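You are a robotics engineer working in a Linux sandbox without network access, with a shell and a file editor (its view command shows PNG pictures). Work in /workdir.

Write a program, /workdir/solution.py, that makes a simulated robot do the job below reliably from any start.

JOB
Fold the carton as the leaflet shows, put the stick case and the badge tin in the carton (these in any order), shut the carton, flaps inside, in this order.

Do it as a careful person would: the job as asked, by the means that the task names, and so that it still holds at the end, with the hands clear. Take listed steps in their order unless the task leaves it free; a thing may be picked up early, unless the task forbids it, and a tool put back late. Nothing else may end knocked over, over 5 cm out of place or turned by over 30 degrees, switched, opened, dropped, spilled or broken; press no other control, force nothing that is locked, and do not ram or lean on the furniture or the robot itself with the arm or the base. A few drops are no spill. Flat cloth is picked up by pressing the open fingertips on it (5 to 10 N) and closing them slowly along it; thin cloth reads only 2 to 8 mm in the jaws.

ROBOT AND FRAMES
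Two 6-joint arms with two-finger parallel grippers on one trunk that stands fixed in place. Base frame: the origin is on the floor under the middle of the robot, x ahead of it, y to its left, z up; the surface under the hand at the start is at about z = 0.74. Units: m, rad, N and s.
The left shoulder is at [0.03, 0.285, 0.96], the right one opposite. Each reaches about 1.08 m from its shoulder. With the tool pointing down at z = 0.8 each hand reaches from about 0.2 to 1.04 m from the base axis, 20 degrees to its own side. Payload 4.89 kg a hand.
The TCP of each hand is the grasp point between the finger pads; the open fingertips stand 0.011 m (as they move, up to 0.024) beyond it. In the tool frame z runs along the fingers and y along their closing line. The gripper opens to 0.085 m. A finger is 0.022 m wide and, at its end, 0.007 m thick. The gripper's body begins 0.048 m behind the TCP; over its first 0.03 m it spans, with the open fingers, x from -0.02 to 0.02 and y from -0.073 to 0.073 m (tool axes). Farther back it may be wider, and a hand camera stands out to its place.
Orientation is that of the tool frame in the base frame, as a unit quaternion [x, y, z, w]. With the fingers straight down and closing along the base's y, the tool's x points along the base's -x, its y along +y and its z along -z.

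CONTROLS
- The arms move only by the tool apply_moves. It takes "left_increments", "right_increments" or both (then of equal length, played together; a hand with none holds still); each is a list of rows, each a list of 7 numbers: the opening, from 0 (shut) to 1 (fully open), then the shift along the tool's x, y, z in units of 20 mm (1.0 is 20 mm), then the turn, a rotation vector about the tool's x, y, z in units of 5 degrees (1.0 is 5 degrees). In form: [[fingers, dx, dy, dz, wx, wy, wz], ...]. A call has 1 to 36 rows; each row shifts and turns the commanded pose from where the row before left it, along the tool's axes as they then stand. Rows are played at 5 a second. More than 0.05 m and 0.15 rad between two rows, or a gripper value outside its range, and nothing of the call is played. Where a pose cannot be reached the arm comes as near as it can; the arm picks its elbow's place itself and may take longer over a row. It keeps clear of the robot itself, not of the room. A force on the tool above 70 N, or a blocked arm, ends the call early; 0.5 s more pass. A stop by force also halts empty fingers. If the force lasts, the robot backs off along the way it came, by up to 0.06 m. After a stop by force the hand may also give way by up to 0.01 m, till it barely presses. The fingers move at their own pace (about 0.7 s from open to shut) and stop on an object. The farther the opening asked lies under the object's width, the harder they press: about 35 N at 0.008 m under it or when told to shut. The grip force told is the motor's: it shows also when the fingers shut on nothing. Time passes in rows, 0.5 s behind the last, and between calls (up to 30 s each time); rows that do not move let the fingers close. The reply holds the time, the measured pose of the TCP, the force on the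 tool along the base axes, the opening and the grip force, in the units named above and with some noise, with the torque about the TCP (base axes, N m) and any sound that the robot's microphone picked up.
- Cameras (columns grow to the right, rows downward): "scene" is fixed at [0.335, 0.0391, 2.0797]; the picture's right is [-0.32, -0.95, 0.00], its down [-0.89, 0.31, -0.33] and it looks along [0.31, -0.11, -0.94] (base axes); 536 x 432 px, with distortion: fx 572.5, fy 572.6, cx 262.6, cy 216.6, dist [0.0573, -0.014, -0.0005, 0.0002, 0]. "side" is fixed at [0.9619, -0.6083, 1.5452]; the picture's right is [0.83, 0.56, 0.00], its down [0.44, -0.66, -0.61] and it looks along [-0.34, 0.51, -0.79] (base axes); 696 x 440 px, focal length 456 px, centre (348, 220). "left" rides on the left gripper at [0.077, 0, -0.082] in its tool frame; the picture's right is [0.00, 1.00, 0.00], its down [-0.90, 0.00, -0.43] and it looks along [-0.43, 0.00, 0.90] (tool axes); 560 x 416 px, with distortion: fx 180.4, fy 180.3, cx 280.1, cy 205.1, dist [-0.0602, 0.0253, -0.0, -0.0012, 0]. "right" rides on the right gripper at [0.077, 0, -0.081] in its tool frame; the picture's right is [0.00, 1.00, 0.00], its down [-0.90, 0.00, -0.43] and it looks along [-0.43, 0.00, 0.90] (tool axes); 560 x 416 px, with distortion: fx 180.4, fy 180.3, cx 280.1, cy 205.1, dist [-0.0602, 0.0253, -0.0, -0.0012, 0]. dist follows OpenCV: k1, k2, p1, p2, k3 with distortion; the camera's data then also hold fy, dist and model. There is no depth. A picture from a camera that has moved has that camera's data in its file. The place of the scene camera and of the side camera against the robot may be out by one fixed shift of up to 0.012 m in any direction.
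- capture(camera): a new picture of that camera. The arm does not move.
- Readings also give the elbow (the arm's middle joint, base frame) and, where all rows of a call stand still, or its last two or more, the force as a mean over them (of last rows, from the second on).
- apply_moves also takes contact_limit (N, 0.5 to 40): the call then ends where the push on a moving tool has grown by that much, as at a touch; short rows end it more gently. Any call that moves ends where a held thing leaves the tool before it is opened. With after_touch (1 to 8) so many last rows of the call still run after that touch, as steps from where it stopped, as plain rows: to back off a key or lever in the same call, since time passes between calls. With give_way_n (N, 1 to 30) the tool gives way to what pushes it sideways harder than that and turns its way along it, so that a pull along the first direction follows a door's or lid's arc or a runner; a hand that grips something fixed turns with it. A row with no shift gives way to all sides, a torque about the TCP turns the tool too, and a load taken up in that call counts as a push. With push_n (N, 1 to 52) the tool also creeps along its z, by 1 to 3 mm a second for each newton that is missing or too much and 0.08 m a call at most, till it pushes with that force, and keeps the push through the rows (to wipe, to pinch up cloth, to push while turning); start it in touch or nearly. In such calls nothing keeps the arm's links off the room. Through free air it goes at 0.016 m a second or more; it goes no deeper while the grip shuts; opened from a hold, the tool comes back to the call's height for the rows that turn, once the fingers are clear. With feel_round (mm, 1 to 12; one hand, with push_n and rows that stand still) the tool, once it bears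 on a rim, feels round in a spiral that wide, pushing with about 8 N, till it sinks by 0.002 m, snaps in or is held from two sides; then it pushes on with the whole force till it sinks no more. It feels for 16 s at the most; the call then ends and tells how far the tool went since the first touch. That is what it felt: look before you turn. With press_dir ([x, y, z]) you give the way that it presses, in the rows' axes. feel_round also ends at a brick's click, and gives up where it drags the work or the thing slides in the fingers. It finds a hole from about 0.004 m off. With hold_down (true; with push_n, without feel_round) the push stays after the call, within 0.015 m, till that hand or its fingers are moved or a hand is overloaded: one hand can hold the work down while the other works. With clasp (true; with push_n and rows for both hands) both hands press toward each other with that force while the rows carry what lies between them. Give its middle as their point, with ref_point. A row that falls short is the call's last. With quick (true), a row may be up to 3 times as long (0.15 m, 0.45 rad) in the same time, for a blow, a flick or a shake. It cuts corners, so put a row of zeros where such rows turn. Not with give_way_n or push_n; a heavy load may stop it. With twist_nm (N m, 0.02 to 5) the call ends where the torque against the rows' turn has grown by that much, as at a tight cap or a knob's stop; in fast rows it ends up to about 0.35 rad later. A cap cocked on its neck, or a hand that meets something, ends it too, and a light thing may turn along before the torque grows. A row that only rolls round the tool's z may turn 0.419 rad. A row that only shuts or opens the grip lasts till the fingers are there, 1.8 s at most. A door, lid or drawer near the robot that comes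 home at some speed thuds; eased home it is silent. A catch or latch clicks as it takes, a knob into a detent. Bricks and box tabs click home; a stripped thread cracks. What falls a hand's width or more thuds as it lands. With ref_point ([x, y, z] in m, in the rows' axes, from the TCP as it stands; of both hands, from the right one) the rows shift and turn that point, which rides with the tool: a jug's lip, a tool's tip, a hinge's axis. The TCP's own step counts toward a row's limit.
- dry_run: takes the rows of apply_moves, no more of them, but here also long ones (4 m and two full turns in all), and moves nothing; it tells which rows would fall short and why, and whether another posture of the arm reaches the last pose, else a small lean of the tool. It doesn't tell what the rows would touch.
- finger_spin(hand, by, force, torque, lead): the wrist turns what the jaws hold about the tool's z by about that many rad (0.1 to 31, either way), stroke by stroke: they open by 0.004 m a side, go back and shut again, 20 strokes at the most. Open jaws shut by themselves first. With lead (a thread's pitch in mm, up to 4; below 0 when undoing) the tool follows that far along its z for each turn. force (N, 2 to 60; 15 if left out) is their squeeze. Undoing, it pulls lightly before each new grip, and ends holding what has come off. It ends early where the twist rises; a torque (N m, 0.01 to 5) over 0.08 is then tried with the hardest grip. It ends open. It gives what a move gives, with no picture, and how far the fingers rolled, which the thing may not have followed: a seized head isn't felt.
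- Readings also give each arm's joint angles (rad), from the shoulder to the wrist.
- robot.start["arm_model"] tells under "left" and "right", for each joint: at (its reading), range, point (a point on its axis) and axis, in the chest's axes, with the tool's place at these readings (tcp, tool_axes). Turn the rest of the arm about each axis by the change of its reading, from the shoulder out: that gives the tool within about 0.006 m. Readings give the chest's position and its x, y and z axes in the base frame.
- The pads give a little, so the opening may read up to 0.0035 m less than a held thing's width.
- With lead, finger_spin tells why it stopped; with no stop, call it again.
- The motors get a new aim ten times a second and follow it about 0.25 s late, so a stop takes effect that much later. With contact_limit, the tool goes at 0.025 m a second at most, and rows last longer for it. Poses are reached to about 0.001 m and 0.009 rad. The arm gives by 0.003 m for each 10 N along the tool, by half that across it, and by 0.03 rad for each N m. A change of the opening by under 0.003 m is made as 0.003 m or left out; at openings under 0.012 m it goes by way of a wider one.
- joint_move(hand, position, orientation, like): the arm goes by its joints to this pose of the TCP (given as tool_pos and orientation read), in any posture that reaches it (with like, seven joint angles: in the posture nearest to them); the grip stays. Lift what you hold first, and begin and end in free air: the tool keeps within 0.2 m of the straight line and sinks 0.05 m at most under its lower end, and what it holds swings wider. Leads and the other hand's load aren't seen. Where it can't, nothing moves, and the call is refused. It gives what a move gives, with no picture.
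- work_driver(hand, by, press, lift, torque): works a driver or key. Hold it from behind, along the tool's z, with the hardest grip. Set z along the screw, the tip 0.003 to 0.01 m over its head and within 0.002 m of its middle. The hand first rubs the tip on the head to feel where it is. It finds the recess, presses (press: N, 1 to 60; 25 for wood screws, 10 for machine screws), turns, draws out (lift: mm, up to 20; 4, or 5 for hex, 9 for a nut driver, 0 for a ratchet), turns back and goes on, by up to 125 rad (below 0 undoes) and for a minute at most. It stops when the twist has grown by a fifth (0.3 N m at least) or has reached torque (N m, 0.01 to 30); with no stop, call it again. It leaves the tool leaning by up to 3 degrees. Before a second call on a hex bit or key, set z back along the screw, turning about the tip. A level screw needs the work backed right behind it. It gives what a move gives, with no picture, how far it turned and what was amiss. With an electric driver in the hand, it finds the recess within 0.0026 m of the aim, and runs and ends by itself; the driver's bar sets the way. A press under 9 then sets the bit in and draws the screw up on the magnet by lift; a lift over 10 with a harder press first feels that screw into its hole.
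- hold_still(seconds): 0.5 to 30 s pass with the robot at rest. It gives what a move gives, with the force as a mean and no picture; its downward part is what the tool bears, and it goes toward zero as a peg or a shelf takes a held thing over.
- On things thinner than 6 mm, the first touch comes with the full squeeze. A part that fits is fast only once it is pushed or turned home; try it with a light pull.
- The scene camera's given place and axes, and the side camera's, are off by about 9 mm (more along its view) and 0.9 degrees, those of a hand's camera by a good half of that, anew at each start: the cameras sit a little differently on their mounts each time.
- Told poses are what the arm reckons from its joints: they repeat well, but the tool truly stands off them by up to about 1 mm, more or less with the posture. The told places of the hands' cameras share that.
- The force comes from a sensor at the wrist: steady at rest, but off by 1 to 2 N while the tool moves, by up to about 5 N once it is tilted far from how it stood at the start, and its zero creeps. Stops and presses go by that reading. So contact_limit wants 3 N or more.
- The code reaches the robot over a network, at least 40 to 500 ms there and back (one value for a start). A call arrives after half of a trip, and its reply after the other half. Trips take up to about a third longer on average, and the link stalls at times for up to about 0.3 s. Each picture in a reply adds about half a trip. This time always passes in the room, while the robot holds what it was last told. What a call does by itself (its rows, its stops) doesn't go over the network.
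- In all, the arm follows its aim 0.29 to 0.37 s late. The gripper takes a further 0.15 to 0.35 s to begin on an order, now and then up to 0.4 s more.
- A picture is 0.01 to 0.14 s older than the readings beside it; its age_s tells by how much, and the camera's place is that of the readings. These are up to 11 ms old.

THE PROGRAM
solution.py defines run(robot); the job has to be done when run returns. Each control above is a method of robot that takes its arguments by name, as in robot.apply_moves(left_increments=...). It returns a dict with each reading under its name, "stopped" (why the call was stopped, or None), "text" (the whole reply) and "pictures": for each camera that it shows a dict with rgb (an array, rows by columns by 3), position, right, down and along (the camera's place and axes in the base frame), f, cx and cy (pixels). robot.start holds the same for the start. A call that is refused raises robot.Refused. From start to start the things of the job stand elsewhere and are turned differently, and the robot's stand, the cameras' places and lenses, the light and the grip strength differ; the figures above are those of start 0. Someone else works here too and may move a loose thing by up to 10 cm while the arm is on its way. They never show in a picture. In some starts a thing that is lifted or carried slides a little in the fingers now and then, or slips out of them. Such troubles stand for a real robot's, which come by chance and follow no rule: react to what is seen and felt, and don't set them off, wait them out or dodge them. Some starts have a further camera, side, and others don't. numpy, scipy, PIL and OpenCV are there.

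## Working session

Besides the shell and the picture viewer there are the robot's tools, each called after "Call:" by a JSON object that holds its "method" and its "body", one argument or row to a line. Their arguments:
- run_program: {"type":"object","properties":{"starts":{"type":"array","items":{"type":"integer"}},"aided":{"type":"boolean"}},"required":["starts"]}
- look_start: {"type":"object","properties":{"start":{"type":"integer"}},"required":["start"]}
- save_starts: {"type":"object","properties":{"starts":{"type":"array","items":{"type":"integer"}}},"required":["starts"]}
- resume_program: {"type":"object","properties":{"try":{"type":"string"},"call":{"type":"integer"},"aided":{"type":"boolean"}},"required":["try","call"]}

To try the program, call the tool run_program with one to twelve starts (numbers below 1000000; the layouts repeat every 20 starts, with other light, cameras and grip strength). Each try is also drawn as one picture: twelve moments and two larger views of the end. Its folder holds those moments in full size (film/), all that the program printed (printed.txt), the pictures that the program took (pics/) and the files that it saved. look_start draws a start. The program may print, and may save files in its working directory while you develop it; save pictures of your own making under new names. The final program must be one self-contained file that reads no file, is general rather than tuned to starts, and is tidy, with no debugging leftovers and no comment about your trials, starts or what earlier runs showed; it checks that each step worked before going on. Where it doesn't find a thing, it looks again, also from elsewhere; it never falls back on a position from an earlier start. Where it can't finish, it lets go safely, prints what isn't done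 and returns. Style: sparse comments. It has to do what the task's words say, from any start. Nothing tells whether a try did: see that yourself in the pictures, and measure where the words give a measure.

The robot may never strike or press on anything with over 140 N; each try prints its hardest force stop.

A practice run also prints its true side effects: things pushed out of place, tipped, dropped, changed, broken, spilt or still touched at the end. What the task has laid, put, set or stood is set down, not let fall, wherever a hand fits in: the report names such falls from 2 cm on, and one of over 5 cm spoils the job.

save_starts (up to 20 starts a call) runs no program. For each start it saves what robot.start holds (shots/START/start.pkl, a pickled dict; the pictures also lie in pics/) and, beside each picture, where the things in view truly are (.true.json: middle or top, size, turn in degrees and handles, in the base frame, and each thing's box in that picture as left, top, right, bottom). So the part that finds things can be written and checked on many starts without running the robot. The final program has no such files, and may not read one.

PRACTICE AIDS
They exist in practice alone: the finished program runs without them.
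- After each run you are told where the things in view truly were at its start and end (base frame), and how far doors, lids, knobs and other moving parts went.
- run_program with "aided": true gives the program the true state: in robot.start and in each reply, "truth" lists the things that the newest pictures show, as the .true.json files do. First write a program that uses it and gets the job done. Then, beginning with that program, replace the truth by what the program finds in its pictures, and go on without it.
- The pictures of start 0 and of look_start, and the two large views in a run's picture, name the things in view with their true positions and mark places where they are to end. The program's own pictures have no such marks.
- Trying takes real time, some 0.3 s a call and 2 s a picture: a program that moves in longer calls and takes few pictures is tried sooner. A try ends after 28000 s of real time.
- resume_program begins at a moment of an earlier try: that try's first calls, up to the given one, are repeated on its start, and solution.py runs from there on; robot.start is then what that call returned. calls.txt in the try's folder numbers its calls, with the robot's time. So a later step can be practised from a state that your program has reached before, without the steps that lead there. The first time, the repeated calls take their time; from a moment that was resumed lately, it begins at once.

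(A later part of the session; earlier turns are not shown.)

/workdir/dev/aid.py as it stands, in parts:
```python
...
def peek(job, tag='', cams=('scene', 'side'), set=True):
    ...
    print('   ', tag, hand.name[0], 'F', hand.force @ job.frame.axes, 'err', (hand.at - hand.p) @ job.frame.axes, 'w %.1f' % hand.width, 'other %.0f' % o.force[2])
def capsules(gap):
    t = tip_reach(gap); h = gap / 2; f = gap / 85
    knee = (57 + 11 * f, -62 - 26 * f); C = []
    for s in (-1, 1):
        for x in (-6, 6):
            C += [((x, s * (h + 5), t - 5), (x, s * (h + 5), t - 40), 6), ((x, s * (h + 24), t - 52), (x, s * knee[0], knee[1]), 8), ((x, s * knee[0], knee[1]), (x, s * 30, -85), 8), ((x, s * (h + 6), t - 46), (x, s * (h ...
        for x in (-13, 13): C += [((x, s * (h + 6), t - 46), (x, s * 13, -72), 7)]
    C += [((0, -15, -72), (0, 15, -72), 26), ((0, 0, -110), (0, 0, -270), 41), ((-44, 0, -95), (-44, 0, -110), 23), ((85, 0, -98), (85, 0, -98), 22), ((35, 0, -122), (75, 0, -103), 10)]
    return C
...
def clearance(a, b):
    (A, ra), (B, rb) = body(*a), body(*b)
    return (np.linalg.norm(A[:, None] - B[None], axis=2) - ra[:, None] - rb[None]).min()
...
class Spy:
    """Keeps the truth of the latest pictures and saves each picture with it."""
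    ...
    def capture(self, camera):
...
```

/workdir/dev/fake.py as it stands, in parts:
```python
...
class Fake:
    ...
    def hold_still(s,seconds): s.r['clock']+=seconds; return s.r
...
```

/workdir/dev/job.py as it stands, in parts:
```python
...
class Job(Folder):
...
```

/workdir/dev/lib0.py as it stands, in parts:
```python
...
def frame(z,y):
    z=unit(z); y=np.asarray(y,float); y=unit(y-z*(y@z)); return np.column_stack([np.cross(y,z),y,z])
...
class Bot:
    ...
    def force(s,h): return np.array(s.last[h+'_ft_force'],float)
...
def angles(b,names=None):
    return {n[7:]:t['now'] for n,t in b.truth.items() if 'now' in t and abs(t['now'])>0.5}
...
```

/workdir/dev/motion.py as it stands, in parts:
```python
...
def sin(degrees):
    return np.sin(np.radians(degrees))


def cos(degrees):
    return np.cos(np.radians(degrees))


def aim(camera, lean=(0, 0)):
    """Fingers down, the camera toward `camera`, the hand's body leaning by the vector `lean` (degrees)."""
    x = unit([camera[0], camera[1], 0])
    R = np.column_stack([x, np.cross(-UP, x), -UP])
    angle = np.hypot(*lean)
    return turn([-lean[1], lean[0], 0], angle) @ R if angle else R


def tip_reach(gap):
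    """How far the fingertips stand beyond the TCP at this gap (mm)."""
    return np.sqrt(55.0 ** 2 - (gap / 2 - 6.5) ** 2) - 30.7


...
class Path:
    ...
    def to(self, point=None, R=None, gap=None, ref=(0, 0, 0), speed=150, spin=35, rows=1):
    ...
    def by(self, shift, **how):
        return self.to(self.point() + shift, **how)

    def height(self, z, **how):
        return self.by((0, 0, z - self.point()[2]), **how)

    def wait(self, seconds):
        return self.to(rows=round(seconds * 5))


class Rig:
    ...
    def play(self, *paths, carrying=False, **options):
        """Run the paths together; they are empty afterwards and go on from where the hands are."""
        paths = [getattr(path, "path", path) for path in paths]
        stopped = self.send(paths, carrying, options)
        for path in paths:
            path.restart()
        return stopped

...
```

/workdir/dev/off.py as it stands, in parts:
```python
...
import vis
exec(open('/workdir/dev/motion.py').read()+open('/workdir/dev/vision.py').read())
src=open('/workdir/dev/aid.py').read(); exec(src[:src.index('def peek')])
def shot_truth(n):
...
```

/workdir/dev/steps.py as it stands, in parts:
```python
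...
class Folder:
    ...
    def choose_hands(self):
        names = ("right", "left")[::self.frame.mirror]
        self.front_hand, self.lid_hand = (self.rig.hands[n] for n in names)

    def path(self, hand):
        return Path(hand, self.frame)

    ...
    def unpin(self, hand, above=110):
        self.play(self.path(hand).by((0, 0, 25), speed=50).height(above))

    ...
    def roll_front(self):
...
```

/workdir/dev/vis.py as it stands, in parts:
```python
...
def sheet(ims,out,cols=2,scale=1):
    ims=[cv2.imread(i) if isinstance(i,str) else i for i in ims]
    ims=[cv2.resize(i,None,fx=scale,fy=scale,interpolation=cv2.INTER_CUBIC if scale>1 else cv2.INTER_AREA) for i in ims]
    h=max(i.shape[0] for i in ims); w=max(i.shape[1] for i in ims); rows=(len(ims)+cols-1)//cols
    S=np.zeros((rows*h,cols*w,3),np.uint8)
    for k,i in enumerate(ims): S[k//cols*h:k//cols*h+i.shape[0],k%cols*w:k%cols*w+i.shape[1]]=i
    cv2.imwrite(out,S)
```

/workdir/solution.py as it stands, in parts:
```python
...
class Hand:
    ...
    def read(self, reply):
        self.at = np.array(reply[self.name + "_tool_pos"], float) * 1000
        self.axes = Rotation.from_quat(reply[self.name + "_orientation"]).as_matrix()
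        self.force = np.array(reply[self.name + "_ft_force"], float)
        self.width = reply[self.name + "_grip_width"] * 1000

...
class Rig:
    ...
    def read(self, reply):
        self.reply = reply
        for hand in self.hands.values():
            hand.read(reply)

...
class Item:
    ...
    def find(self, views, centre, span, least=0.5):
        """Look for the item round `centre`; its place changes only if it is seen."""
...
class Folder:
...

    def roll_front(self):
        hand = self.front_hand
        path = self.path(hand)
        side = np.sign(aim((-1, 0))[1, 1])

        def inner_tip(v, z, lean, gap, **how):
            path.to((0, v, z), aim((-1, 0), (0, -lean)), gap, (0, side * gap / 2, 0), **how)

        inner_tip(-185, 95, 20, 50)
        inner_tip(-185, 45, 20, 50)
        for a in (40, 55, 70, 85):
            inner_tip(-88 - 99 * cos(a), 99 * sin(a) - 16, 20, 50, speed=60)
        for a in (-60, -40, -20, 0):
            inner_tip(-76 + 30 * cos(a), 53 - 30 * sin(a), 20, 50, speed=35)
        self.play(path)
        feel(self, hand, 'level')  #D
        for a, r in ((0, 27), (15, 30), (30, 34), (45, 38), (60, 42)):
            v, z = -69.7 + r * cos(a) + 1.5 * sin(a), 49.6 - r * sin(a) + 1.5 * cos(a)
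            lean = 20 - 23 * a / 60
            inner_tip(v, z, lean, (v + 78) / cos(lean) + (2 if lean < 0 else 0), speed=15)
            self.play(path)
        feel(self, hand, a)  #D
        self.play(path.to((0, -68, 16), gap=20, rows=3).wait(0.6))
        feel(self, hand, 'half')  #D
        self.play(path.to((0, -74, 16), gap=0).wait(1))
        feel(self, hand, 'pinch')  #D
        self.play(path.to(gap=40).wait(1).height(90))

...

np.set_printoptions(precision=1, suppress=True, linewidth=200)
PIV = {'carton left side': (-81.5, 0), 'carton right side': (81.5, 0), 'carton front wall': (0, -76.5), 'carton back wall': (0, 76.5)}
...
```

View /workdir/runs/043_start18/film.png

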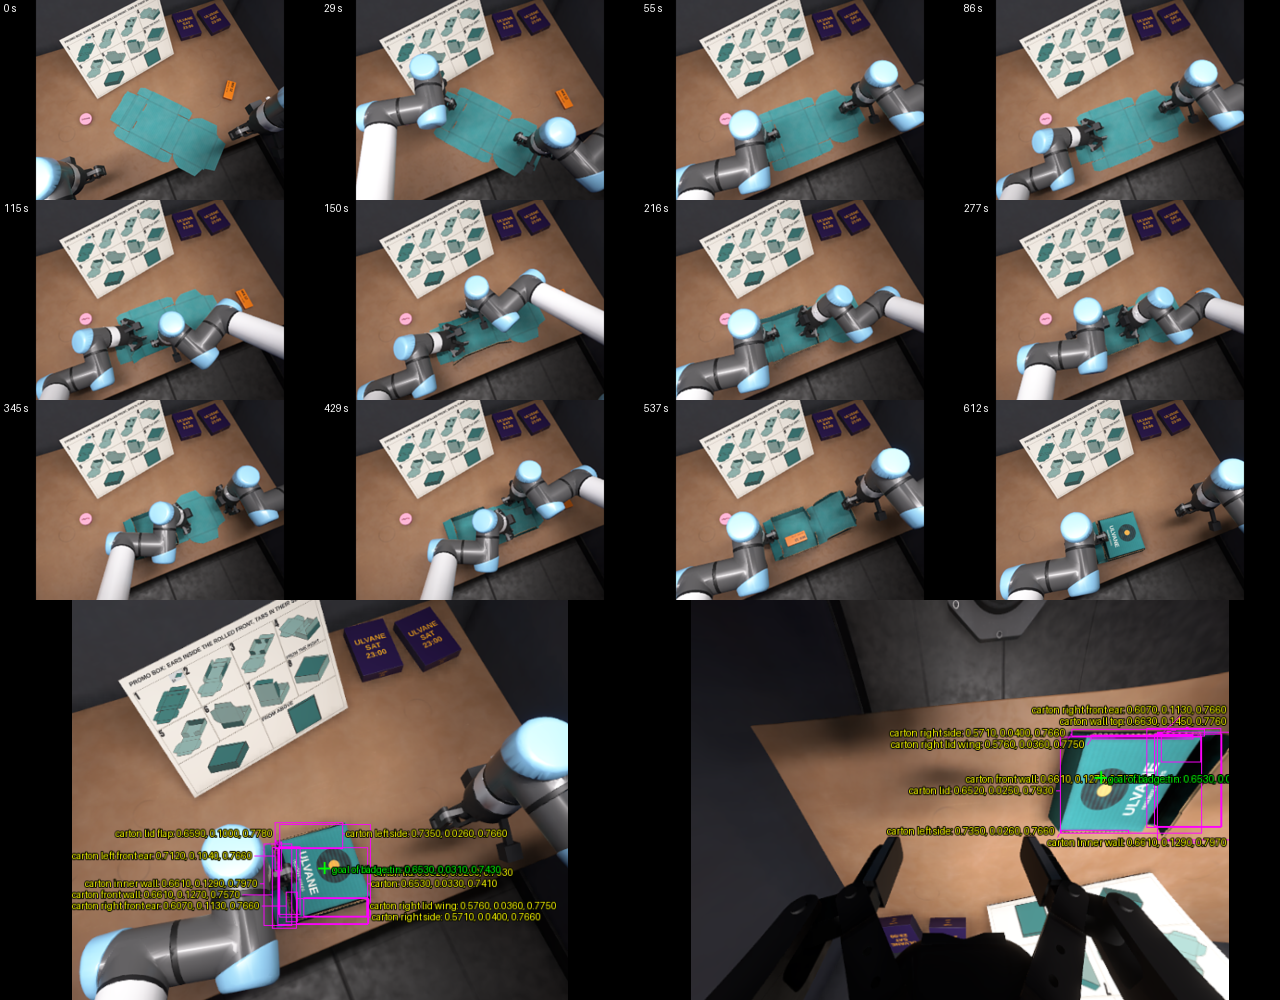

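```bash
cd /workdir && cat >> dev/aid.py <<'E'
def resumed(robot, **angles):
    robot.start.setdefault('pictures', {})
    spy = Spy(robot)
    robot.start['pictures'] = {c: robot.capture(camera=c)['pictures'][c] for c in ('left', 'right')}
    if 'left_tool_pos' not in robot.start: robot.start.update({k: v for k, v in robot.hold_still(seconds=0.5).items() if k != 'pictures'})
    j = Job(spy); T = peek(j, 'resumed', ('scene', 'left', 'right')); j.choose_hands(); j.cheat = True; j.edge = j.frame.origin[0] - 170
    for h in j.rig.hands.values():
        if h.force[2] > 8: h.p = h.p - h.force / (2.8, 2.8, 2.3)
    for it in j.items:
        if it.name in T: it.at, it.yaw = np.array(T[it.name]['centre']) * 1000, T[it.name]['yaw']
    for n, key in {'front wall': 'front', 'wall top': 'top', 'inner wall': 'inner', 'back wall': 'back', 'lid': 'lid', 'lid flap': 'flap'}.items():
        j.angles[key] = round(T.get('carton ' + n, {}).get('now', 0))
    for s, w in ((-1, 'left'), (1, 'right')):
        for n, key in {'side': 'side', 'front ear': 'front ear', 'back ear': 'back ear', 'lid wing': 'wing'}.items():
            j.angles[key, s * j.frame.mirror] = round(T.get('carton %s %s' % (w, n), {}).get('now', 0))
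    return j
def feel_and_peek():
    global feel, FEEL
    FEEL = True; plain = feel
    def feel(job, hand, tag=''):
        plain(job, hand, tag); peek(job, '', ('scene', 'side', hand.name) if job.__dict__.get('has_side', True) else ('scene', hand.name), False)
E
cat > dev/y4.py <<'E'
def run(robot):
    j=resumed(robot); feel_and_peek(); F,L=j.front_hand,j.lid_hand
    j.roll_front(); peek(j,'end')
E
./mk y4.py; cat runs/029_start3/printed.txt | tail -30
```

```text
[start] t=138 sl=81 sr=80 efl=81 efr=79 ebl=-13 ebr=-12 fw=49 | at [684.5  -4.6] 1.2 tilt 0
    level r F [-1.  -1.3 11. ] err [ 0.6 -0.1  5.2] w 49.9 other 41
    60 r F [0.7 2.  3.4] err [1.1 0.9 2. ] w 33.5 other 41
[rolled] t=155 sl=91 sr=91 efl=91 efr=90 ebl=-13 ebr=-12 fw=90 top=98 in=45 | at [684.8  -4.6] 1.2 tilt 0
    half r F [ 2.4  1.6 -0.1] err [0.5 0.8 0.2] w 23.0 other 42
[half] t=157 sl=91 sr=91 efl=90 efr=90 ebl=-13 ebr=-12 fw=90 top=95 in=62 | at [684.8  -4.6] 1.2 tilt 0
    pinch r F [ 0.1 -1.9  4.8] err [ 0.5 -0.2  3.4] w 9.7 other 41
[pinched] t=159 sl=89 sr=89 efl=90 efr=90 ebl=-13 ebr=-12 fw=90 top=70 in=110 | at [684.8  -4.6] 1.2 tilt 0
[end] t=162 sl=89 sr=89 efl=90 efr=90 ebl=-13 ebr=-12 fw=90 top=77 in=102 | at [684.8  -4.6] 1.2 tilt 0
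```

Call:
{"method": "resume_program", "body": {
  "try": "043_start18",
  "call": 123,
  "aided": true
}}

```text
start 18: the program ran to its end; ended at 309 s after 29 calls; force stops 0; side effects: promo is still touched; picture: runs/044_start18/film.png
truly, at the start (base frame, m): carton middle [0.719, 0.034, 0.741], turned 131.0 degrees; stick case middle [0.735, -0.339, 0.748], turned 140.0 degrees; carton inside top [0.718, 0.033, 0.743], turned 131.0 degrees; badge tin middle [0.841, 0.3, 0.748], turned 81.0 degrees; carton lid flap middle [0.502, -0.154, 0.741], turned to 0.0 degrees (shut 90.0, open 0.0); carton left lid wing middle [0.631, -0.168, 0.741], turned to 0.0 degrees (shut 90.0, open 0.0); carton lid middle [0.571, -0.094, 0.741], turned to -0.0 degrees (shut 90.0, open 0.0); carton right front ear middle [0.728, 0.181, 0.741], turned to -0.0 degrees (shut 90.0, open 0.0); carton right lid wing middle [0.506, -0.024, 0.741], turned to 0.0 degrees (shut 90.0, open 0.0); carton right side middle [0.65, 0.114, 0.741], turned to 0.0 degrees (shut 90.0, open 0.0); carton back wall middle [0.643, -0.032, 0.741], turned to -0.0 degrees (shut 90.0, open 0.0); carton left back ear middle [0.712, -0.111, 0.741], turned to 0.0 degrees (shut 90.0, open 0.0); carton right back ear middle [0.574, 0.048, 0.741], turned to 0.0 degrees (shut 90.0, open 0.0); carton front wall middle [0.795, 0.1, 0.741], turned to -0.0 degrees (shut 90.0, open 0.0); carton wall top middle [0.816, 0.118, 0.741], turned to -0.0 degrees (shut 90.0, open 0.0); carton inner wall middle [0.836, 0.135, 0.741], turned to 0.0 degrees (shut 90.0, open 0.0)
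truly, at the end (base frame, m): carton middle [0.682, 0.047, 0.741], turned 180.0 degrees; stick case middle [0.673, -0.379, 0.748], turned 180.0 degrees; carton inside top [0.682, 0.045, 0.743], turned 180.0 degrees; badge tin middle [0.841, 0.3, 0.748], turned 81.0 degrees; carton inner wall middle [0.682, 0.13, 0.798], turned to 40.0 degrees (shut 90.0, open 0.0); carton right back ear middle [0.626, -0.03, 0.766], turned to 81.9 degrees (shut 90.0, open 0.0); carton back wall middle [0.682, -0.054, 0.741], turned to 0.2 degrees (shut 90.0, open 0.0); carton left back ear middle [0.739, -0.032, 0.767], turned to 78.7 degrees (shut 90.0, open 0.0); carton wall top middle [0.682, 0.151, 0.783], turned to 57.1 degrees (shut 90.0, open 0.0); carton right side middle [0.599, 0.047, 0.766], turned to 87.7 degrees (shut 90.0, open 0.0); carton left side middle [0.765, 0.046, 0.766], turned to 85.3 degrees (shut 90.0, open 0.0); carton front wall middle [0.682, 0.138, 0.761], turned to 52.1 degrees (shut 90.0, open 0.0); carton right front ear middle [0.629, 0.122, 0.767], turned to 85.6 degrees (shut 90.0, open 0.0); carton left front ear middle [0.737, 0.123, 0.768], turned to 83.7 degrees (shut 90.0, open 0.0); carton lid middle [0.682, -0.15, 0.742], turned to -0.1 degrees (shut 90.0, open 0.0); carton right lid wing middle [0.586, -0.153, 0.742], turned to 0.8 degrees (shut 90.0, open 0.0)
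truly, parts that move: carton lid flap turns from 90 (shut) to 0 (open) degrees: 0 at the start, 0 to 0.4 on the way, 0 at the end; carton left lid wing turns from 90 (shut) to 0 (open) degrees: 0 at the start, 0 to 0.6 on the way, 0.5 at the end; carton lid turns from 90 (shut) to 0 (open) degrees: -0 at the start, -0.2 to -0 on the way, -0.1 at the end; carton right front ear turns from 90 (shut) to 0 (open) degrees: -0 at the start, -30.5 to 138.1 on the way, 85.6 at the end; carton right lid wing turns from 90 (shut) to 0 (open) degrees: 0 at the start, 0 to 1 on the way, 0.8 at the end; carton right side turns from 90 (shut) to 0 (open) degrees: 0 at the start, 0 to 147.3 on the way, 87.7 at the end; carton back wall turns from 90 (shut) to 0 (open) degrees: -0 at the start, -0 to 0.2 on the way, 0.2 at the end; carton left back ear turns from 90 (shut) to 0 (open) degrees: 0 at the start, -20.5 to 135 on the way, 78.7 at the end
[resumed] t=283 sl=80 sr=82 efl=80 efr=81 ebl=79 ebr=82 fw=50 top=1 in=1 | at [681.4  46. ] -0.2 tilt 0
    level l F [-1.7 -1.  10.7] err [0.7 1.  5.2] w 52.4 other 34
[] t=290 sl=81 efl=108 efr=108 fw=93 top=59 in=14 | at [681.4  46.2] -0.1 tilt 0
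    CLEAR 9 at row 3/4
    CLEAR 5 at row 3/4
    60 l F [ 0.3 -3.9 11. ] err [1.1 0.3 6.1] w 36.0 other 34
[] t=299 sl=91 sr=92 efl=92 efr=92 fw=91 top=99 in=56 | at [681.4  46. ] -0.2 tilt 0
    CLEAR 7 at row 0/6
    half l F [ 0.2  2.9 12.4] err [1.2 3.4 6.6] w 32.3 other 34
[] t=302 efl=90 efr=90 | at [681.4  46.2] -0.1 tilt 0
    pinch l F [ 0.5 10.1 15.2] err [1.5 3.9 6.9] w 18.8 other 34
[] t=305 sl=89 top=86 in=76 | at [681.8  46.4] -0.1 tilt 0
[end] t=308 sl=85 sr=88 efl=84 efr=86 fw=52 top=57 in=40 | at [681.9  46.6] -0.0 tilt 0
```

```bash
cd /workdir && ls runs/044_start18/pics | grep png | tr '\n' ' '; python3 - <<'E'
import sys; sys.path.insert(0,'/workdir/dev'); from vis import *
f=sorted(glob.glob('/workdir/runs/044*/pics/*left.png'))[-4:]; g=sorted(glob.glob('/workdir/runs/044*/pics/*side.png'))[-5:-1]
sheet([cv2.imread(x)[120:400,130:430] for x in f]+[cv2.imread(x)[60:340,200:500] for x in g],'/workdir/pics/t.png',4,1.4)
E
```

```text
154_left.png 155_right.png 156_scene.png 157_left.png 158_right.png 160_scene.png 161_side.png 162_left.png 168_scene.png 169_side.png 170_left.png 172_scene.png 173_side.png 174_left.png 177_scene.png 178_side.png 179_left.png 181_scene.png 182_side.png 
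```

View /workdir/pics/t.png

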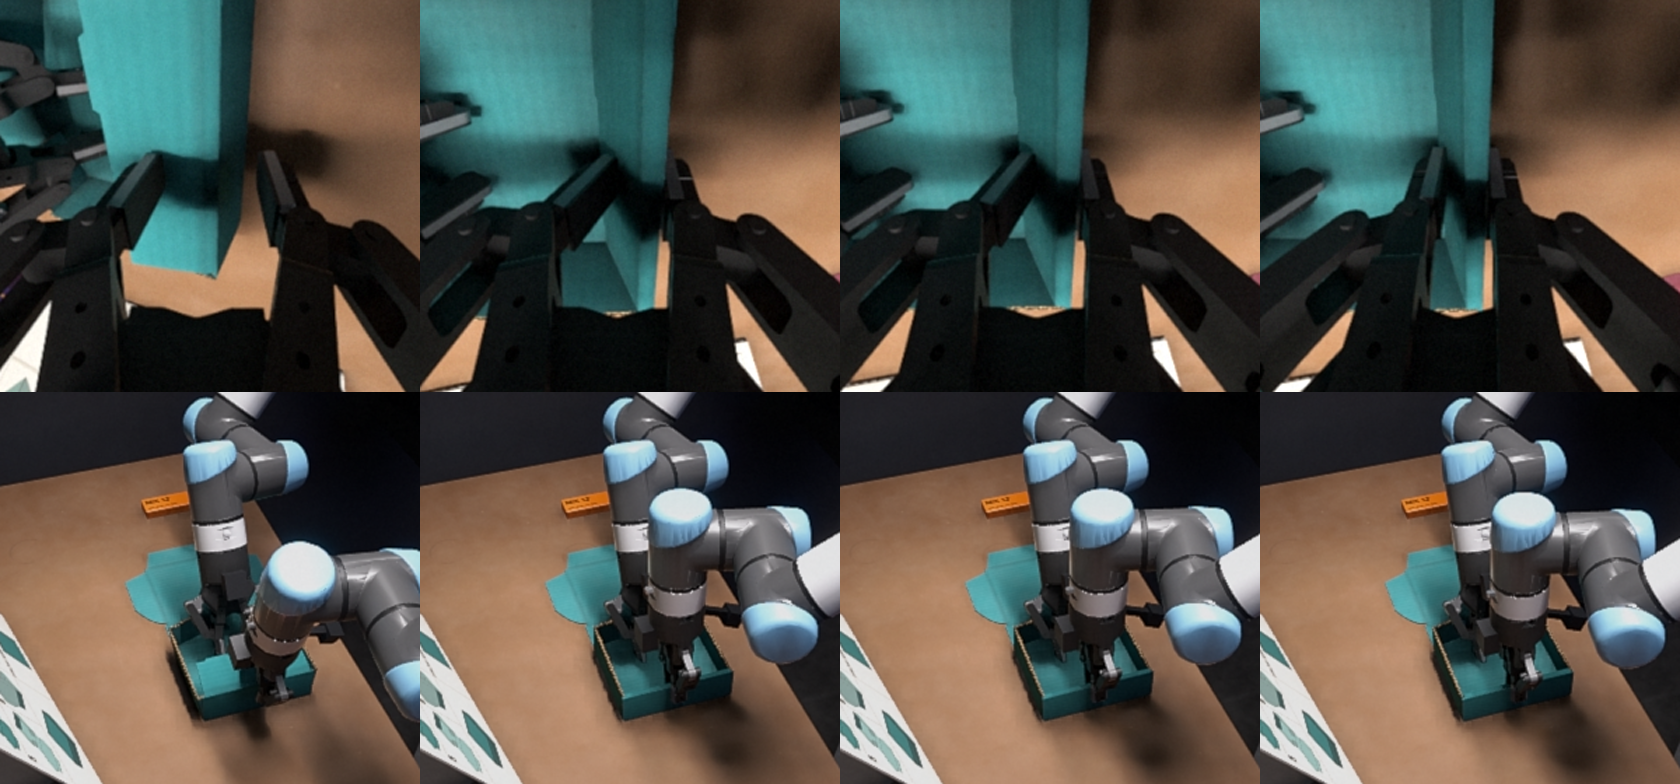

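```bash
cd /workdir && for r in 024 025 026 027 028; do echo "#### $r"; sed -n '/def roll_front/,/^$/p' runs/${r}_start3/solution.py >/dev/null; python3 - <<E
s=open('/workdir/runs/${r}_start3/solution.py').read()
a=s.index('def roll_front'); a=s.index("'level'",a) if "'level'" in s[a:] else a
b=s.find('\n    def ',a); c=s.find('np.set_print',a); b=min(x for x in (b,c) if x>0)
print(s[a:b][-900:].strip())
E
cut -c1-130 runs/${r}_start3/printed.txt | sed 's/| at.*//; s/ebl=[-0-9]* ebr=[-0-9]* //' | tail -12; done
```

```text
#### 024
'level'); peek(self, 'level', set=False)
        for a in (0, 15, 30, 45, 60, 75):
            v, z = -69.7 + 32 * cos(a) + 1.5 * sin(a), 49.6 - 32 * sin(a) + 1.5 * cos(a)
            lean = 20 * max(0, 1 - a / 60)
            inner_tip(v, z, lean, (v + 78) / cos(lean), speed=15)
            self.play(path); feel(self, hand, a)
        peek(self, 'rolled', set=False)
        self.play(path.to((0, -73.1, 16), gap=0).wait(1)); feel(self, hand, 'pinch'); print(self.rig.reply['text'][:200].split('clock')[0]); peek(self, 'pinched', set=False)
        self.play(path.to(gap=40).wait(1).height(90))
[level] t=148 sl=82 sr=82 efl=108 efr=108 fw=93 top=58 in=19 
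    0 r F [-1.1 -0.9  7.9] err [ 0.5 -0.1  4.2] w 44.1 other 41
    15 r F [-0.9 -0.3 10.8] err [0.6 0.3 5.8] w 42.9 other 41
    30 r F [1.9 0.2 4.1] err [0.4 0.1 1.9] w 36.7 other 42
    45 r F [1.  0.2 4.1] err [-0.1 -0.6  2.1] w 31.2 other 42
    60 r F [ 1.2 -0.5  6.2] err [-0.1 -0.3  3.1] w 26.1 other 43
    75 r F [ 0.8 -0.2  7.4] err [0.1 0.4 4.3] w 19.5 other 44
[rolled] t=160 sl=90 sr=90 efl=90 efr=90 fw=90 top=97 in=61 
    pinch r F [-2.3  7.9 15.8] err [-0.1  3.1  7.5] w 18.3 other 43

[pinched] t=162 sl=90 sr=90 efl=90 efr=90 fw=89 top=93 in=67 
[end] t=165 sl=87 sr=86 efl=85 efr=85 fw=52 top=55 in=34 
#### 025
'level'); peek(self, 'level', set=False)
        for a in (0, 15, 30, 45, 60):
            v, z = -69.7 + 34 * cos(a) + 1.5 * sin(a), 49.6 - 34 * sin(a) + 1.5 * cos(a)
            lean = 20 * max(0, 1 - a / 60)
            inner_tip(v, z, lean, (v + 78) / cos(lean), speed=15)
        self.play(path); feel(self, hand, a)
        peek(self, 'rolled', set=False)
        self.play(path.to((0, -68, 24), gap=20, rows=3).to((0, -73.1, 24), gap=0).wait(1)); feel(self, hand, 'pinch'); print({k: v for k, v in self.rig.reply.items() if 'sound' in k or 'gripper' in k}); peek(self, 'pinched', set=False)
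        for k in range(3):
            if hand.width < 11: break
            self.play(path.by((0, 0, 2)).wait(0.6)); feel(self, hand, 'up'); peek(self, 'up', set=False)
        print(self.rig.reply['text'][-300:])
        self.play(path.to(gap=40).wait(1).height(90))
    60 r F [ 0.1 -3.   6.2] err [1.  0.1 3.8] w 26.9 other 41
[rolled] t=152 sl=87 sr=87 efl=93 efr=93 fw=91 top=63 in=83 
    pinch r F [ 1.4 -1.6  0.4] err [ 1.4 -0.3  0.6] w 9.4 other 41
{'left_gripper_force': 6.2, 'right_gripper_force': 42.2}
[pinched] t=155 sl=88 sr=88 efl=90 efr=90 fw=90 top=67 in=113 
orce: 42.2
right_joint angles: [0.312, 0.757, 0.0, 1.468, 2.224, 1.574, 0.29]
right_elbow: [0.3361, -0.324, 1.269]
right joints allow a turn about the tool's z of: [2.618, -3.316]
chest position: [-0.0009, -0.0001, 0.9601]
chest axes: [[1.0, 0.0, 0.0009], [0.0, 1.0, 0.0001], [-0.0009, -0.0001, 1.0]]
[end] t=157 sl=87 sr=86 efl=85 efr=85 fw=52 top=36 in=60 
#### 026
'level'); peek(self, 'level', set=False)
        for a in (0, 15, 30, 45, 60):
            v, z = -69.7 + 34 * cos(a) + 1.5 * sin(a), 49.6 - 34 * sin(a) + 1.5 * cos(a)
            lean = 20 * max(0, 1 - a / 60)
            inner_tip(v, z, lean, (v + 78) / cos(lean), speed=15)
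        self.play(path); feel(self, hand, a)
        peek(self, 'rolled', set=False)
        self.play(path.to((0, -68, 26), gap=20, rows=3).to((0, -73.1, 26), gap=0).wait(1)); feel(self, hand, 'pinch')
        for k in range(4):
            self.play(path.by((0, 0, -4), speed=15)); feel(self, hand, 'down'); peek(self, 'down', ('side',), set=False)
        self.play(path.to(gap=40).wait(1).height(90))
    60 r F [ 0.4 -2.1  4.9] err [0.8 0.1 3.1] w 26.9 other 41
[rolled] t=152 sl=88 sr=88 efl=93 efr=93 fw=91 top=75 in=71 
    pinch r F [ 2.6 -0.1 -1.2] err [ 1.  -0.2 -0.9] w 9.4 other 42
    down r F [ 0.6 -0.8  7.9] err [ 1.  -0.2  3.1] w 9.4 other 41
[down] t=156 sl=88 sr=88 efl=90 efr=90 fw=90 top=68 in=112 
    down r F [-1.8 -1.9 16.2] err [ 1.  -0.2  7.1] w 9.4 other 40
[down] t=157 sl=88 sr=88 efl=90 efr=90 fw=90 top=68 in=112 
    down r F [-4.3 -2.8 24. ] err [ 1.  -0.1 11.1] w 9.4 other 40
[down] t=158 sl=88 sr=88 efl=90 efr=90 fw=90 top=68 in=112 
    down r F [-6.7 -3.5 31.8] err [ 1.  -0.  14.9] w 9.4 other 40
[down] t=159 sl=88 sr=88 efl=90 efr=90 fw=90 top=69 in=111 
[end] t=162 sl=87 sr=86 efl=85 efr=85 fw=52 top=38 in=65 
#### 027
'level'); peek(self, 'level', set=False)
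        for a in (0, 15, 30, 45, 60):
            v, z = -69.7 + 34 * cos(a) + 1.5 * sin(a), 49.6 - 34 * sin(a) + 1.5 * cos(a)
            lean = 20 * max(0, 1 - a / 60)
            inner_tip(v, z, lean, (v + 78) / cos(lean), speed=15)
        self.play(path); feel(self, hand, a)
        peek(self, 'rolled', set=False)
        self.play(path.to((0, -68, 26), gap=20, rows=3).to((0, -73.1, 26), gap=0).wait(1)); feel(self, hand, 'pinch')
        for k in range(4):
            self.play(path.by((0, 0, -4), speed=15)); feel(self, hand, 'down'); peek(self, 'down', ('side',), set=False)
        self.play(path.to(gap=40).wait(1).height(90))
[start] t=12  
[684.8  -5.  740. ] 1.4080729539645742
#### 028
'level'); peek(self, 'level', set=False)
        for a in (0, 15, 30, 45, 60):
            v, z = -69.7 + 34 * cos(a) + 1.5 * sin(a), 49.6 - 34 * sin(a) + 1.5 * cos(a)
            lean = 20 * max(0, 1 - a / 60)
            inner_tip(v, z, lean, (v + 78) / cos(lean), speed=15)
        self.play(path); feel(self, hand, a)
        peek(self, 'rolled', set=False)
        self.play(path.to((0, -68, 26), gap=20, rows=3).to((0, -73.1, 26), gap=0).wait(1)); feel(self, hand, 'pinch')
        self.play(path.by((0, -8, 0), speed=20).to(gap=14).wait(0.8)); feel(self, hand, 'lean'); peek(self, 'lean', ('side',), set=False)
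        for k in range(3):
            self.play(path.by((0, 0, -4), speed=15)); feel(self, hand, 'down'); peek(self, 'down', ('side',), set=False)
        self.play(path.by((0, 9, 0), speed=20).to(gap=40).wait(1).height(90))
    60 r F [ 0.1 -2.5  5.4] err [ 0.8 -0.   3.1] w 26.5 other 41
[rolled] t=153 sl=87 sr=87 efl=92 efr=92 fw=91 top=57 in=91 
    pinch r F [-1.1  0.9 -0.1] err [-0.1 -0.2 -0.4] w 9.4 other 41
    lean r F [-0.1 11.4 -3.4] err [-0.1  3.5 -0.6] w 15.2 other 41
[lean] t=158 sl=88 sr=88 efl=90 efr=90 fw=91 top=59 in=121 
    down r F [-2.6 10.9  4.6] err [-0.1  3.4  3.3] w 14.8 other 41
[down] t=159 sl=88 sr=88 efl=90 efr=90 fw=91 top=59 in=120 
    down r F [-1.  10.5  5.5] err [1.  3.6 4.1] w 14.8 other 41
[down] t=160 sl=88 sr=88 efl=90 efr=90 fw=90 top=60 in=120 
    down r F [-0.3 10.8  5.9] err [1.3 3.5 4.4] w 14.8 other 41
[down] t=162 sl=88 sr=88 efl=90 efr=90 fw=90 top=60 in=120 
[end] t=165 sl=87 sr=86 efl=85 efr=85 fw=52 top=33 in=70 
```

```bash
cd /workdir && cat > dev/y4.py <<'E'
def run(robot):
    global FEEL
    j=self=resumed(robot); feel_and_peek(); F,L=j.front_hand,j.lid_hand
    hand = self.front_hand
    path = self.path(hand)
    side = np.sign(aim((-1, 0))[1, 1])
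    def inner_tip(v, z, lean, gap, **how):
        path.to((0, v, z), aim((-1, 0), (0, -lean)), gap, (0, side * gap / 2, 0), **how)
    inner_tip(-185, 95, 20, 50)
    inner_tip(-185, 45, 20, 50)
    for a in (40, 55, 70, 85):
        inner_tip(-88 - 99 * cos(a), 99 * sin(a) - 16, 20, 50, speed=60)
    for a in (-60, -40, -20, 0):
        inner_tip(-76 + 36 * cos(a), 53 - 36 * sin(a), 20, 50, speed=35)
    self.play(path); feel(j,hand,'level')
    for a in (0,15,30,45,60):
        r=34
        v, z = -69.7 + r * cos(a) + 1.5 * sin(a), 51.6 - r * sin(a) + 1.5 * cos(a)
        lean = 20 - 20 * a / 60
        inner_tip(v, z, lean, (v + 78) / cos(lean), speed=15)
    self.play(path); feel(j,hand,a)
    self.play(path.to((0, -68, 24), gap=20, rows=3).to((0,-73.1,24),gap=7).wait(1)); feel(j,hand,'pinch %.0f'%j.rig.reply[hand.name+'_gripper_force'])
    for k in range(6):
        self.play(path.by((0,0,-5 if k<5 else -3),speed=15)); feel(j,hand,'down')
    self.play(path.by((0,0,24),speed=25)); feel(j,hand,'up')
    self.play(path.to(gap=40).wait(1).height(90)); peek(j,'end')
E
./mk y4.py
```

```text
(no output)
```

Call:
{"method": "resume_program", "body": {
  "try": "043_start18",
  "call": 123,
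  "aided": true
}}

```text
start 18: the program ran to its end; ended at 312 s after 48 calls; force stops 0; side effects: promo is still touched; picture: runs/045_start18/film.png
truly, at the start (base frame, m): carton middle [0.719, 0.034, 0.741], turned 131.0 degrees; stick case middle [0.735, -0.339, 0.748], turned 140.0 degrees; carton inside top [0.718, 0.033, 0.743], turned 131.0 degrees; badge tin middle [0.841, 0.3, 0.748], turned 81.0 degrees; carton lid flap middle [0.502, -0.154, 0.741], turned to 0.0 degrees (shut 90.0, open 0.0); carton left lid wing middle [0.631, -0.168, 0.741], turned to 0.0 degrees (shut 90.0, open 0.0); carton lid middle [0.571, -0.094, 0.741], turned to -0.0 degrees (shut 90.0, open 0.0); carton right front ear middle [0.728, 0.181, 0.741], turned to -0.0 degrees (shut 90.0, open 0.0); carton right lid wing middle [0.506, -0.024, 0.741], turned to 0.0 degrees (shut 90.0, open 0.0); carton right side middle [0.65, 0.114, 0.741], turned to 0.0 degrees (shut 90.0, open 0.0); carton back wall middle [0.643, -0.032, 0.741], turned to -0.0 degrees (shut 90.0, open 0.0); carton left back ear middle [0.712, -0.111, 0.741], turned to 0.0 degrees (shut 90.0, open 0.0); carton right back ear middle [0.574, 0.048, 0.741], turned to 0.0 degrees (shut 90.0, open 0.0); carton front wall middle [0.795, 0.1, 0.741], turned to -0.0 degrees (shut 90.0, open 0.0); carton wall top middle [0.816, 0.118, 0.741], turned to -0.0 degrees (shut 90.0, open 0.0); carton inner wall middle [0.836, 0.135, 0.741], turned to 0.0 degrees (shut 90.0, open 0.0)
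truly, at the end (base frame, m): carton middle [0.681, 0.046, 0.741], turned -180.0 degrees; stick case middle [0.673, -0.379, 0.748], turned 180.0 degrees; carton inside top [0.681, 0.045, 0.743], turned -180.0 degrees; badge tin middle [0.841, 0.3, 0.748], turned 81.0 degrees; carton inner wall middle [0.68, 0.13, 0.795], turned to 69.6 degrees (shut 90.0, open 0.0); carton right back ear middle [0.625, -0.031, 0.766], turned to 81.9 degrees (shut 90.0, open 0.0); carton back wall middle [0.681, -0.055, 0.742], turned to 0.8 degrees (shut 90.0, open 0.0); carton left back ear middle [0.738, -0.032, 0.767], turned to 78.6 degrees (shut 90.0, open 0.0); carton wall top middle [0.68, 0.152, 0.783], turned to 36.2 degrees (shut 90.0, open 0.0); carton right side middle [0.598, 0.046, 0.766], turned to 87.9 degrees (shut 90.0, open 0.0); carton left side middle [0.764, 0.047, 0.766], turned to 85.3 degrees (shut 90.0, open 0.0); carton front wall middle [0.68, 0.138, 0.761], turned to 52.3 degrees (shut 90.0, open 0.0); carton left front ear middle [0.735, 0.123, 0.768], turned to 83.8 degrees (shut 90.0, open 0.0); carton right front ear middle [0.627, 0.121, 0.767], turned to 85.8 degrees (shut 90.0, open 0.0); carton lid middle [0.682, -0.15, 0.742], turned to -0.9 degrees (shut 90.0, open 0.0); carton right lid wing middle [0.587, -0.154, 0.742], turned to 0.8 degrees (shut 90.0, open 0.0)
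truly, parts that move: carton lid flap turns from 90 (shut) to 0 (open) degrees: 0 at the start, 0 to 0 on the way, 0 at the end; carton left lid wing turns from 90 (shut) to 0 (open) degrees: 0 at the start, 0 to 0 on the way, 0 at the end; carton lid turns from 90 (shut) to 0 (open) degrees: -0 at the start, -0.9 to -0 on the way, -0.9 at the end; carton right front ear turns from 90 (shut) to 0 (open) degrees: -0 at the start, -0 to 107.8 on the way, 85.8 at the end; carton right lid wing turns from 90 (shut) to 0 (open) degrees: 0 at the start, 0 to 0.9 on the way, 0.8 at the end; carton right side turns from 90 (shut) to 0 (open) degrees: 0 at the start, 0 to 88.1 on the way, 87.9 at the end; carton back wall turns from 90 (shut) to 0 (open) degrees: -0 at the start, -0 to 3 on the way, 0.8 at the end; carton left back ear turns from 90 (shut) to 0 (open) degrees: 0 at the start, 0 to 78.7 on the way, 78.6 at the end
[resumed] t=283 sl=80 sr=82 efl=80 efr=81 ebl=79 ebr=82 fw=50 top=1 in=1 | at [681.4  46. ] -0.2 tilt 0
    level l F [-1.  -1.  10.9] err [0.3 1.1 4.2] w 52.4 other 34
[] t=290 sl=82 efl=108 efr=108 fw=92 top=56 in=23 | at [681.4  46.2] -0.1 tilt 0
    60 l F [-0.4 -4.2  7.8] err [0.8 0.3 3.2] w 26.0 other 34
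[] t=294 sl=87 sr=87 efl=93 efr=93 fw=91 top=62 in=84 | at [681.4  46. ] -0.2 tilt 0
    pinch 9 l F [ 0.7 -3.5  2.6] err [ 0.7 -0.   0.8] w 9.2 other 34
[] t=297 efl=90 efr=90 top=64 in=116 | at [681.4  46. ] -0.2 tilt 0
    down l F [-2.5 -3.5 13.3] err [ 0.7 -0.   5.8] w 9.2 other 33
[] t=299  | at [681.4  46. ] -0.2 tilt 0
    down l F [ 0.4 -4.8 15.3] err [1.2 0.1 7.1] w 9.2 other 33
[] t=300  | at [681.4  46. ] -0.2 tilt 0
    down l F [-0.1 -5.  15.1] err [ 1.2 -0.   7.2] w 9.2 other 34
[] t=302  | at [681.4  46. ] -0.2 tilt 0
    down l F [ 0.2 -4.8 15.6] err [ 1.2 -0.1  7.2] w 9.2 other 34
[] t=304  | at [681.4  46. ] -0.2 tilt 0
    down l F [-0.1 -5.2 16.2] err [ 1.2 -0.   7.2] w 9.2 other 34
[] t=305  | at [681.4  46. ] -0.2 tilt 0
    down l F [-0.2 -5.4 16.7] err [ 1.3 -0.1  7.2] w 9.2 other 33
[] t=306  | at [681.4  46. ] -0.2 tilt 0
    up l F [  5.5   2.  -16.5] err [-0.4  0.6 -7.8] w 10.4 other 40
[] t=308 top=60 in=119 bw=3 | at [680.6  46.4] 0.3 tilt 3
[end] t=312 sl=85 efl=84 efr=86 fw=52 top=36 in=70 bw=1 | at [680.6  46.3] 0.4 tilt 0
```

```bash
cd /workdir && python3 - <<'E'
s=open('dev/y4.py').read()
s=s.replace(".to((0,-73.1,24),gap=7)",".to((0,-73.1,24),gap=2)")
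s=s.replace("""    self.play(path.by((0,0,24),speed=25)); feel(j,hand,'up')
""","""    self.play(path.by((0,0,hand.force[2]/2.3),speed=25)); feel(j,hand,'up')
""").replace("-5 if k<5 else -3","-10 if k<1 else -4 if k<5 else -2")
open('dev/y4.py','w').write(s)
E
./mk y4.py
```

```text
(no output)
```

Call:
{"method": "resume_program", "body": {
  "try": "043_start18",
  "call": 123,
  "aided": true
}}

```text
start 18: the program ran to its end; ended at 311 s after 48 calls; force stops 0; side effects: promo is still touched; picture: runs/046_start18/film.png
truly, at the start (base frame, m): carton middle [0.719, 0.034, 0.741], turned 131.0 degrees; stick case middle [0.735, -0.339, 0.748], turned 140.0 degrees; carton inside top [0.718, 0.033, 0.743], turned 131.0 degrees; badge tin middle [0.841, 0.3, 0.748], turned 81.0 degrees; carton lid flap middle [0.502, -0.154, 0.741], turned to 0.0 degrees (shut 90.0, open 0.0); carton left lid wing middle [0.631, -0.168, 0.741], turned to 0.0 degrees (shut 90.0, open 0.0); carton lid middle [0.571, -0.094, 0.741], turned to -0.0 degrees (shut 90.0, open 0.0); carton right front ear middle [0.728, 0.181, 0.741], turned to -0.0 degrees (shut 90.0, open 0.0); carton right lid wing middle [0.506, -0.024, 0.741], turned to 0.0 degrees (shut 90.0, open 0.0); carton right side middle [0.65, 0.114, 0.741], turned to 0.0 degrees (shut 90.0, open 0.0); carton back wall middle [0.643, -0.032, 0.741], turned to -0.0 degrees (shut 90.0, open 0.0); carton left back ear middle [0.712, -0.111, 0.741], turned to 0.0 degrees (shut 90.0, open 0.0); carton right back ear middle [0.574, 0.048, 0.741], turned to 0.0 degrees (shut 90.0, open 0.0); carton front wall middle [0.795, 0.1, 0.741], turned to -0.0 degrees (shut 90.0, open 0.0); carton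 wall top middle [0.816, 0.118, 0.741], turned to -0.0 degrees (shut 90.0, open 0.0); carton inner wall middle [0.836, 0.135, 0.741], turned to 0.0 degrees (shut 90.0, open 0.0)
truly, at the end (base frame, m): carton middle [0.681, 0.047, 0.741], turned -180.0 degrees; stick case middle [0.673, -0.379, 0.748], turned 180.0 degrees; carton inside top [0.681, 0.045, 0.743], turned -180.0 degrees; badge tin middle [0.841, 0.3, 0.748], turned 81.0 degrees; carton inner wall middle [0.681, 0.131, 0.796], turned to 69.5 degrees (shut 90.0, open 0.0); carton right back ear middle [0.626, -0.03, 0.766], turned to 81.9 degrees (shut 90.0, open 0.0); carton back wall middle [0.681, -0.054, 0.742], turned to 0.4 degrees (shut 90.0, open 0.0); carton wall top middle [0.681, 0.153, 0.783], turned to 34.7 degrees (shut 90.0, open 0.0); carton left back ear middle [0.738, -0.032, 0.767], turned to 78.6 degrees (shut 90.0, open 0.0); carton right side middle [0.599, 0.047, 0.766], turned to 87.8 degrees (shut 90.0, open 0.0); carton left side middle [0.765, 0.047, 0.766], turned to 85.3 degrees (shut 90.0, open 0.0); carton front wall middle [0.681, 0.138, 0.761], turned to 52.2 degrees (shut 90.0, open 0.0); carton left front ear middle [0.736, 0.123, 0.768], turned to 83.8 degrees (shut 90.0, open 0.0); carton right front ear middle [0.628, 0.122, 0.767], turned to 85.6 degrees (shut 90.0, open 0.0); carton lid middle [0.681, -0.15, 0.742], turned to -0.4 degrees (shut 90.0, open 0.0); carton right lid wing middle [0.586, -0.153, 0.742], turned to 0.8 degrees (shut 90.0, open 0.0)
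truly, parts that move: carton lid flap turns from 90 (shut) to 0 (open) degrees: 0 at the start, 0 to 0 on the way, 0 at the end; carton left lid wing turns from 90 (shut) to 0 (open) degrees: 0 at the start, 0 to 0 on the way, 0 at the end; carton lid turns from 90 (shut) to 0 (open) degrees: -0 at the start, -0.4 to -0 on the way, -0.4 at the end; carton right front ear turns from 90 (shut) to 0 (open) degrees: -0 at the start, -0 to 107.3 on the way, 85.6 at the end; carton right lid wing turns from 90 (shut) to 0 (open) degrees: 0 at the start, 0 to 0.9 on the way, 0.8 at the end; carton right side turns from 90 (shut) to 0 (open) degrees: 0 at the start, 0 to 88 on the way, 87.8 at the end; carton back wall turns from 90 (shut) to 0 (open) degrees: -0 at the start, -0 to 0.4 on the way, 0.4 at the end; carton left back ear turns from 90 (shut) to 0 (open) degrees: 0 at the start, 0 to 78.7 on the way, 78.6 at the end
[resumed] t=283 sl=80 sr=82 efl=80 efr=81 ebl=79 ebr=82 fw=50 top=1 in=1 | at [681.4  46. ] -0.2 tilt 0
    level l F [-2.8 -1.1 10.4] err [0.3 1.4 3.9] w 52.4 other 34
[] t=290 sl=82 efl=107 efr=107 fw=92 top=56 in=25 | at [681.4  46.2] -0.1 tilt 0
    60 l F [ 1.2 -3.1  8. ] err [0.5 0.9 3.7] w 27.2 other 34
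[] t=294 sl=86 sr=86 efl=92 efr=92 fw=91 top=54 in=90 | at [681.4  46. ] -0.2 tilt 0
    pinch 13 l F [ 1.2 -2.2  4.1] err [ 0.6 -0.   0.9] w 9.2 other 34
[] t=297 sl=88 sr=88 efl=90 efr=90 top=59 in=120 | at [681.4  46. ] -0.2 tilt 0
    down l F [-3.7 -4.4 20.5] err [ 0.8 -0.   9.5] w 9.2 other 33
[] t=299 top=60 | at [681.4  46. ] -0.2 tilt 0
    down l F [-0.8 -5.5 21.2] err [ 1.2 -0.  10.1] w 9.2 other 33
[] t=301 in=119 | at [681.4  46. ] -0.2 tilt 0
    down l F [-0.4 -5.4 21.8] err [1.5 0.1 9.5] w 9.2 other 33
[] t=302  | at [681.4  46. ] -0.2 tilt 0
    down l F [-1.  -5.8 22.1] err [ 1.4 -0.1 10.2] w 9.2 other 33
[] t=304  | at [681.6  45.9] -0.2 tilt 0
    down l F [-1.2 -5.6 21.8] err [ 2.   0.2 10.4] w 9.2 other 33
[] t=305  | at [681.6  45.9] -0.2 tilt 0
    down l F [ 0.8 -4.9 21.5] err [ 2.  -0.  10.4] w 9.2 other 33
[] t=307  | at [681.6  45.9] -0.2 tilt 0
    up l F [ 7.  -2.6  1.5] err [ 2.  -0.   0.6] w 9.2 other 34
[] t=308  | at [681.4  46. ] -0.2 tilt 0
[end] t=311 sl=85 efl=84 efr=86 fw=52 top=35 in=70 | at [681.2  46.7] -0.0 tilt 0
```

```bash
cd /workdir && cat > dev/y4.py <<'E'
def run(robot):
    global FEEL
    j=self=resumed(robot); feel_and_peek(); F,L=j.front_hand,j.lid_hand
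    hand = self.front_hand
    path = self.path(hand)
    side = np.sign(aim((-1, 0))[1, 1])
    U=-45
    def inner_tip(v, z, lean, gap, **how):
        path.to((U, v, z), aim((-1, 0), (0, -lean)), gap, (0, side * gap / 2, 0), **how)
    inner_tip(-185, 95, 20, 50)
    inner_tip(-185, 45, 20, 50)
    for a in (40, 55, 70, 85):
        inner_tip(-88 - 99 * cos(a), 99 * sin(a) - 16, 20, 50, speed=60)
    for a in (-60, -40, -20, 0):
        inner_tip(-76 + 36 * cos(a), 53 - 36 * sin(a), 20, 50, speed=35)
    self.play(path); feel(j,hand,'level')
    for a in (0,15,30,45,60):
        r=34
        v, z = -69.7 + r * cos(a) + 1.5 * sin(a), 51.6 - r * sin(a) + 1.5 * cos(a)
        lean = 20 - 20 * a / 60
        inner_tip(v, z, lean, (v + 78) / cos(lean), speed=15)
    self.play(path); feel(j,hand,a)
    self.play(path.to((U, -68, 24), gap=20, rows=3).to((U,-73.1,24),gap=0).wait(1)); feel(j,hand,'pinch %.0f'%j.rig.reply[hand.name+'_gripper_force'])
    self.play(path.to(R=aim((-1,0),(-20,0)),ref=(0,0,-14),spin=15)); feel(j,hand,'lean')
    j.unpin(L)
    p=j.path(L); R=aim((0,1),(8,4))
    j.play(p.to((45,-70,90),R,0).height(58,speed=60))
    for z in (50,45,40,35,30):
        j.play(p.height(z,speed=20)); feel(j,L,z)
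    self.play(path.to(gap=40).wait(1)); feel(j,L,'open')
    j.play(p.height(100,speed=60),path.wait(1).height(100)); peek(j,'end')
E
./mk y4.py; python3 - <<'E'
exec(open('/workdir/dev/motion.py').read()); s=open('/workdir/dev/aid.py').read(); exec(s[s.index('def capsules'):s.index('_play =')])
def pose(tip,R,g): return (np.array(tip)-R[:,2]*tip_reach(g),R,g)
for lean in ((0,0),(8,4),(10,10)):
  print(lean,[round(clearance(pose((-40,-73,24),aim((-1,0),(-20,0)),9),pose((45,-70,z),aim((0,1),lean),0))) for z in (90,70,52)])
E
```

```text
(0, 0) [3, -3, 0]
(8, 4) [18, 11, 10]
(10, 10) [23, 16, 14]
```

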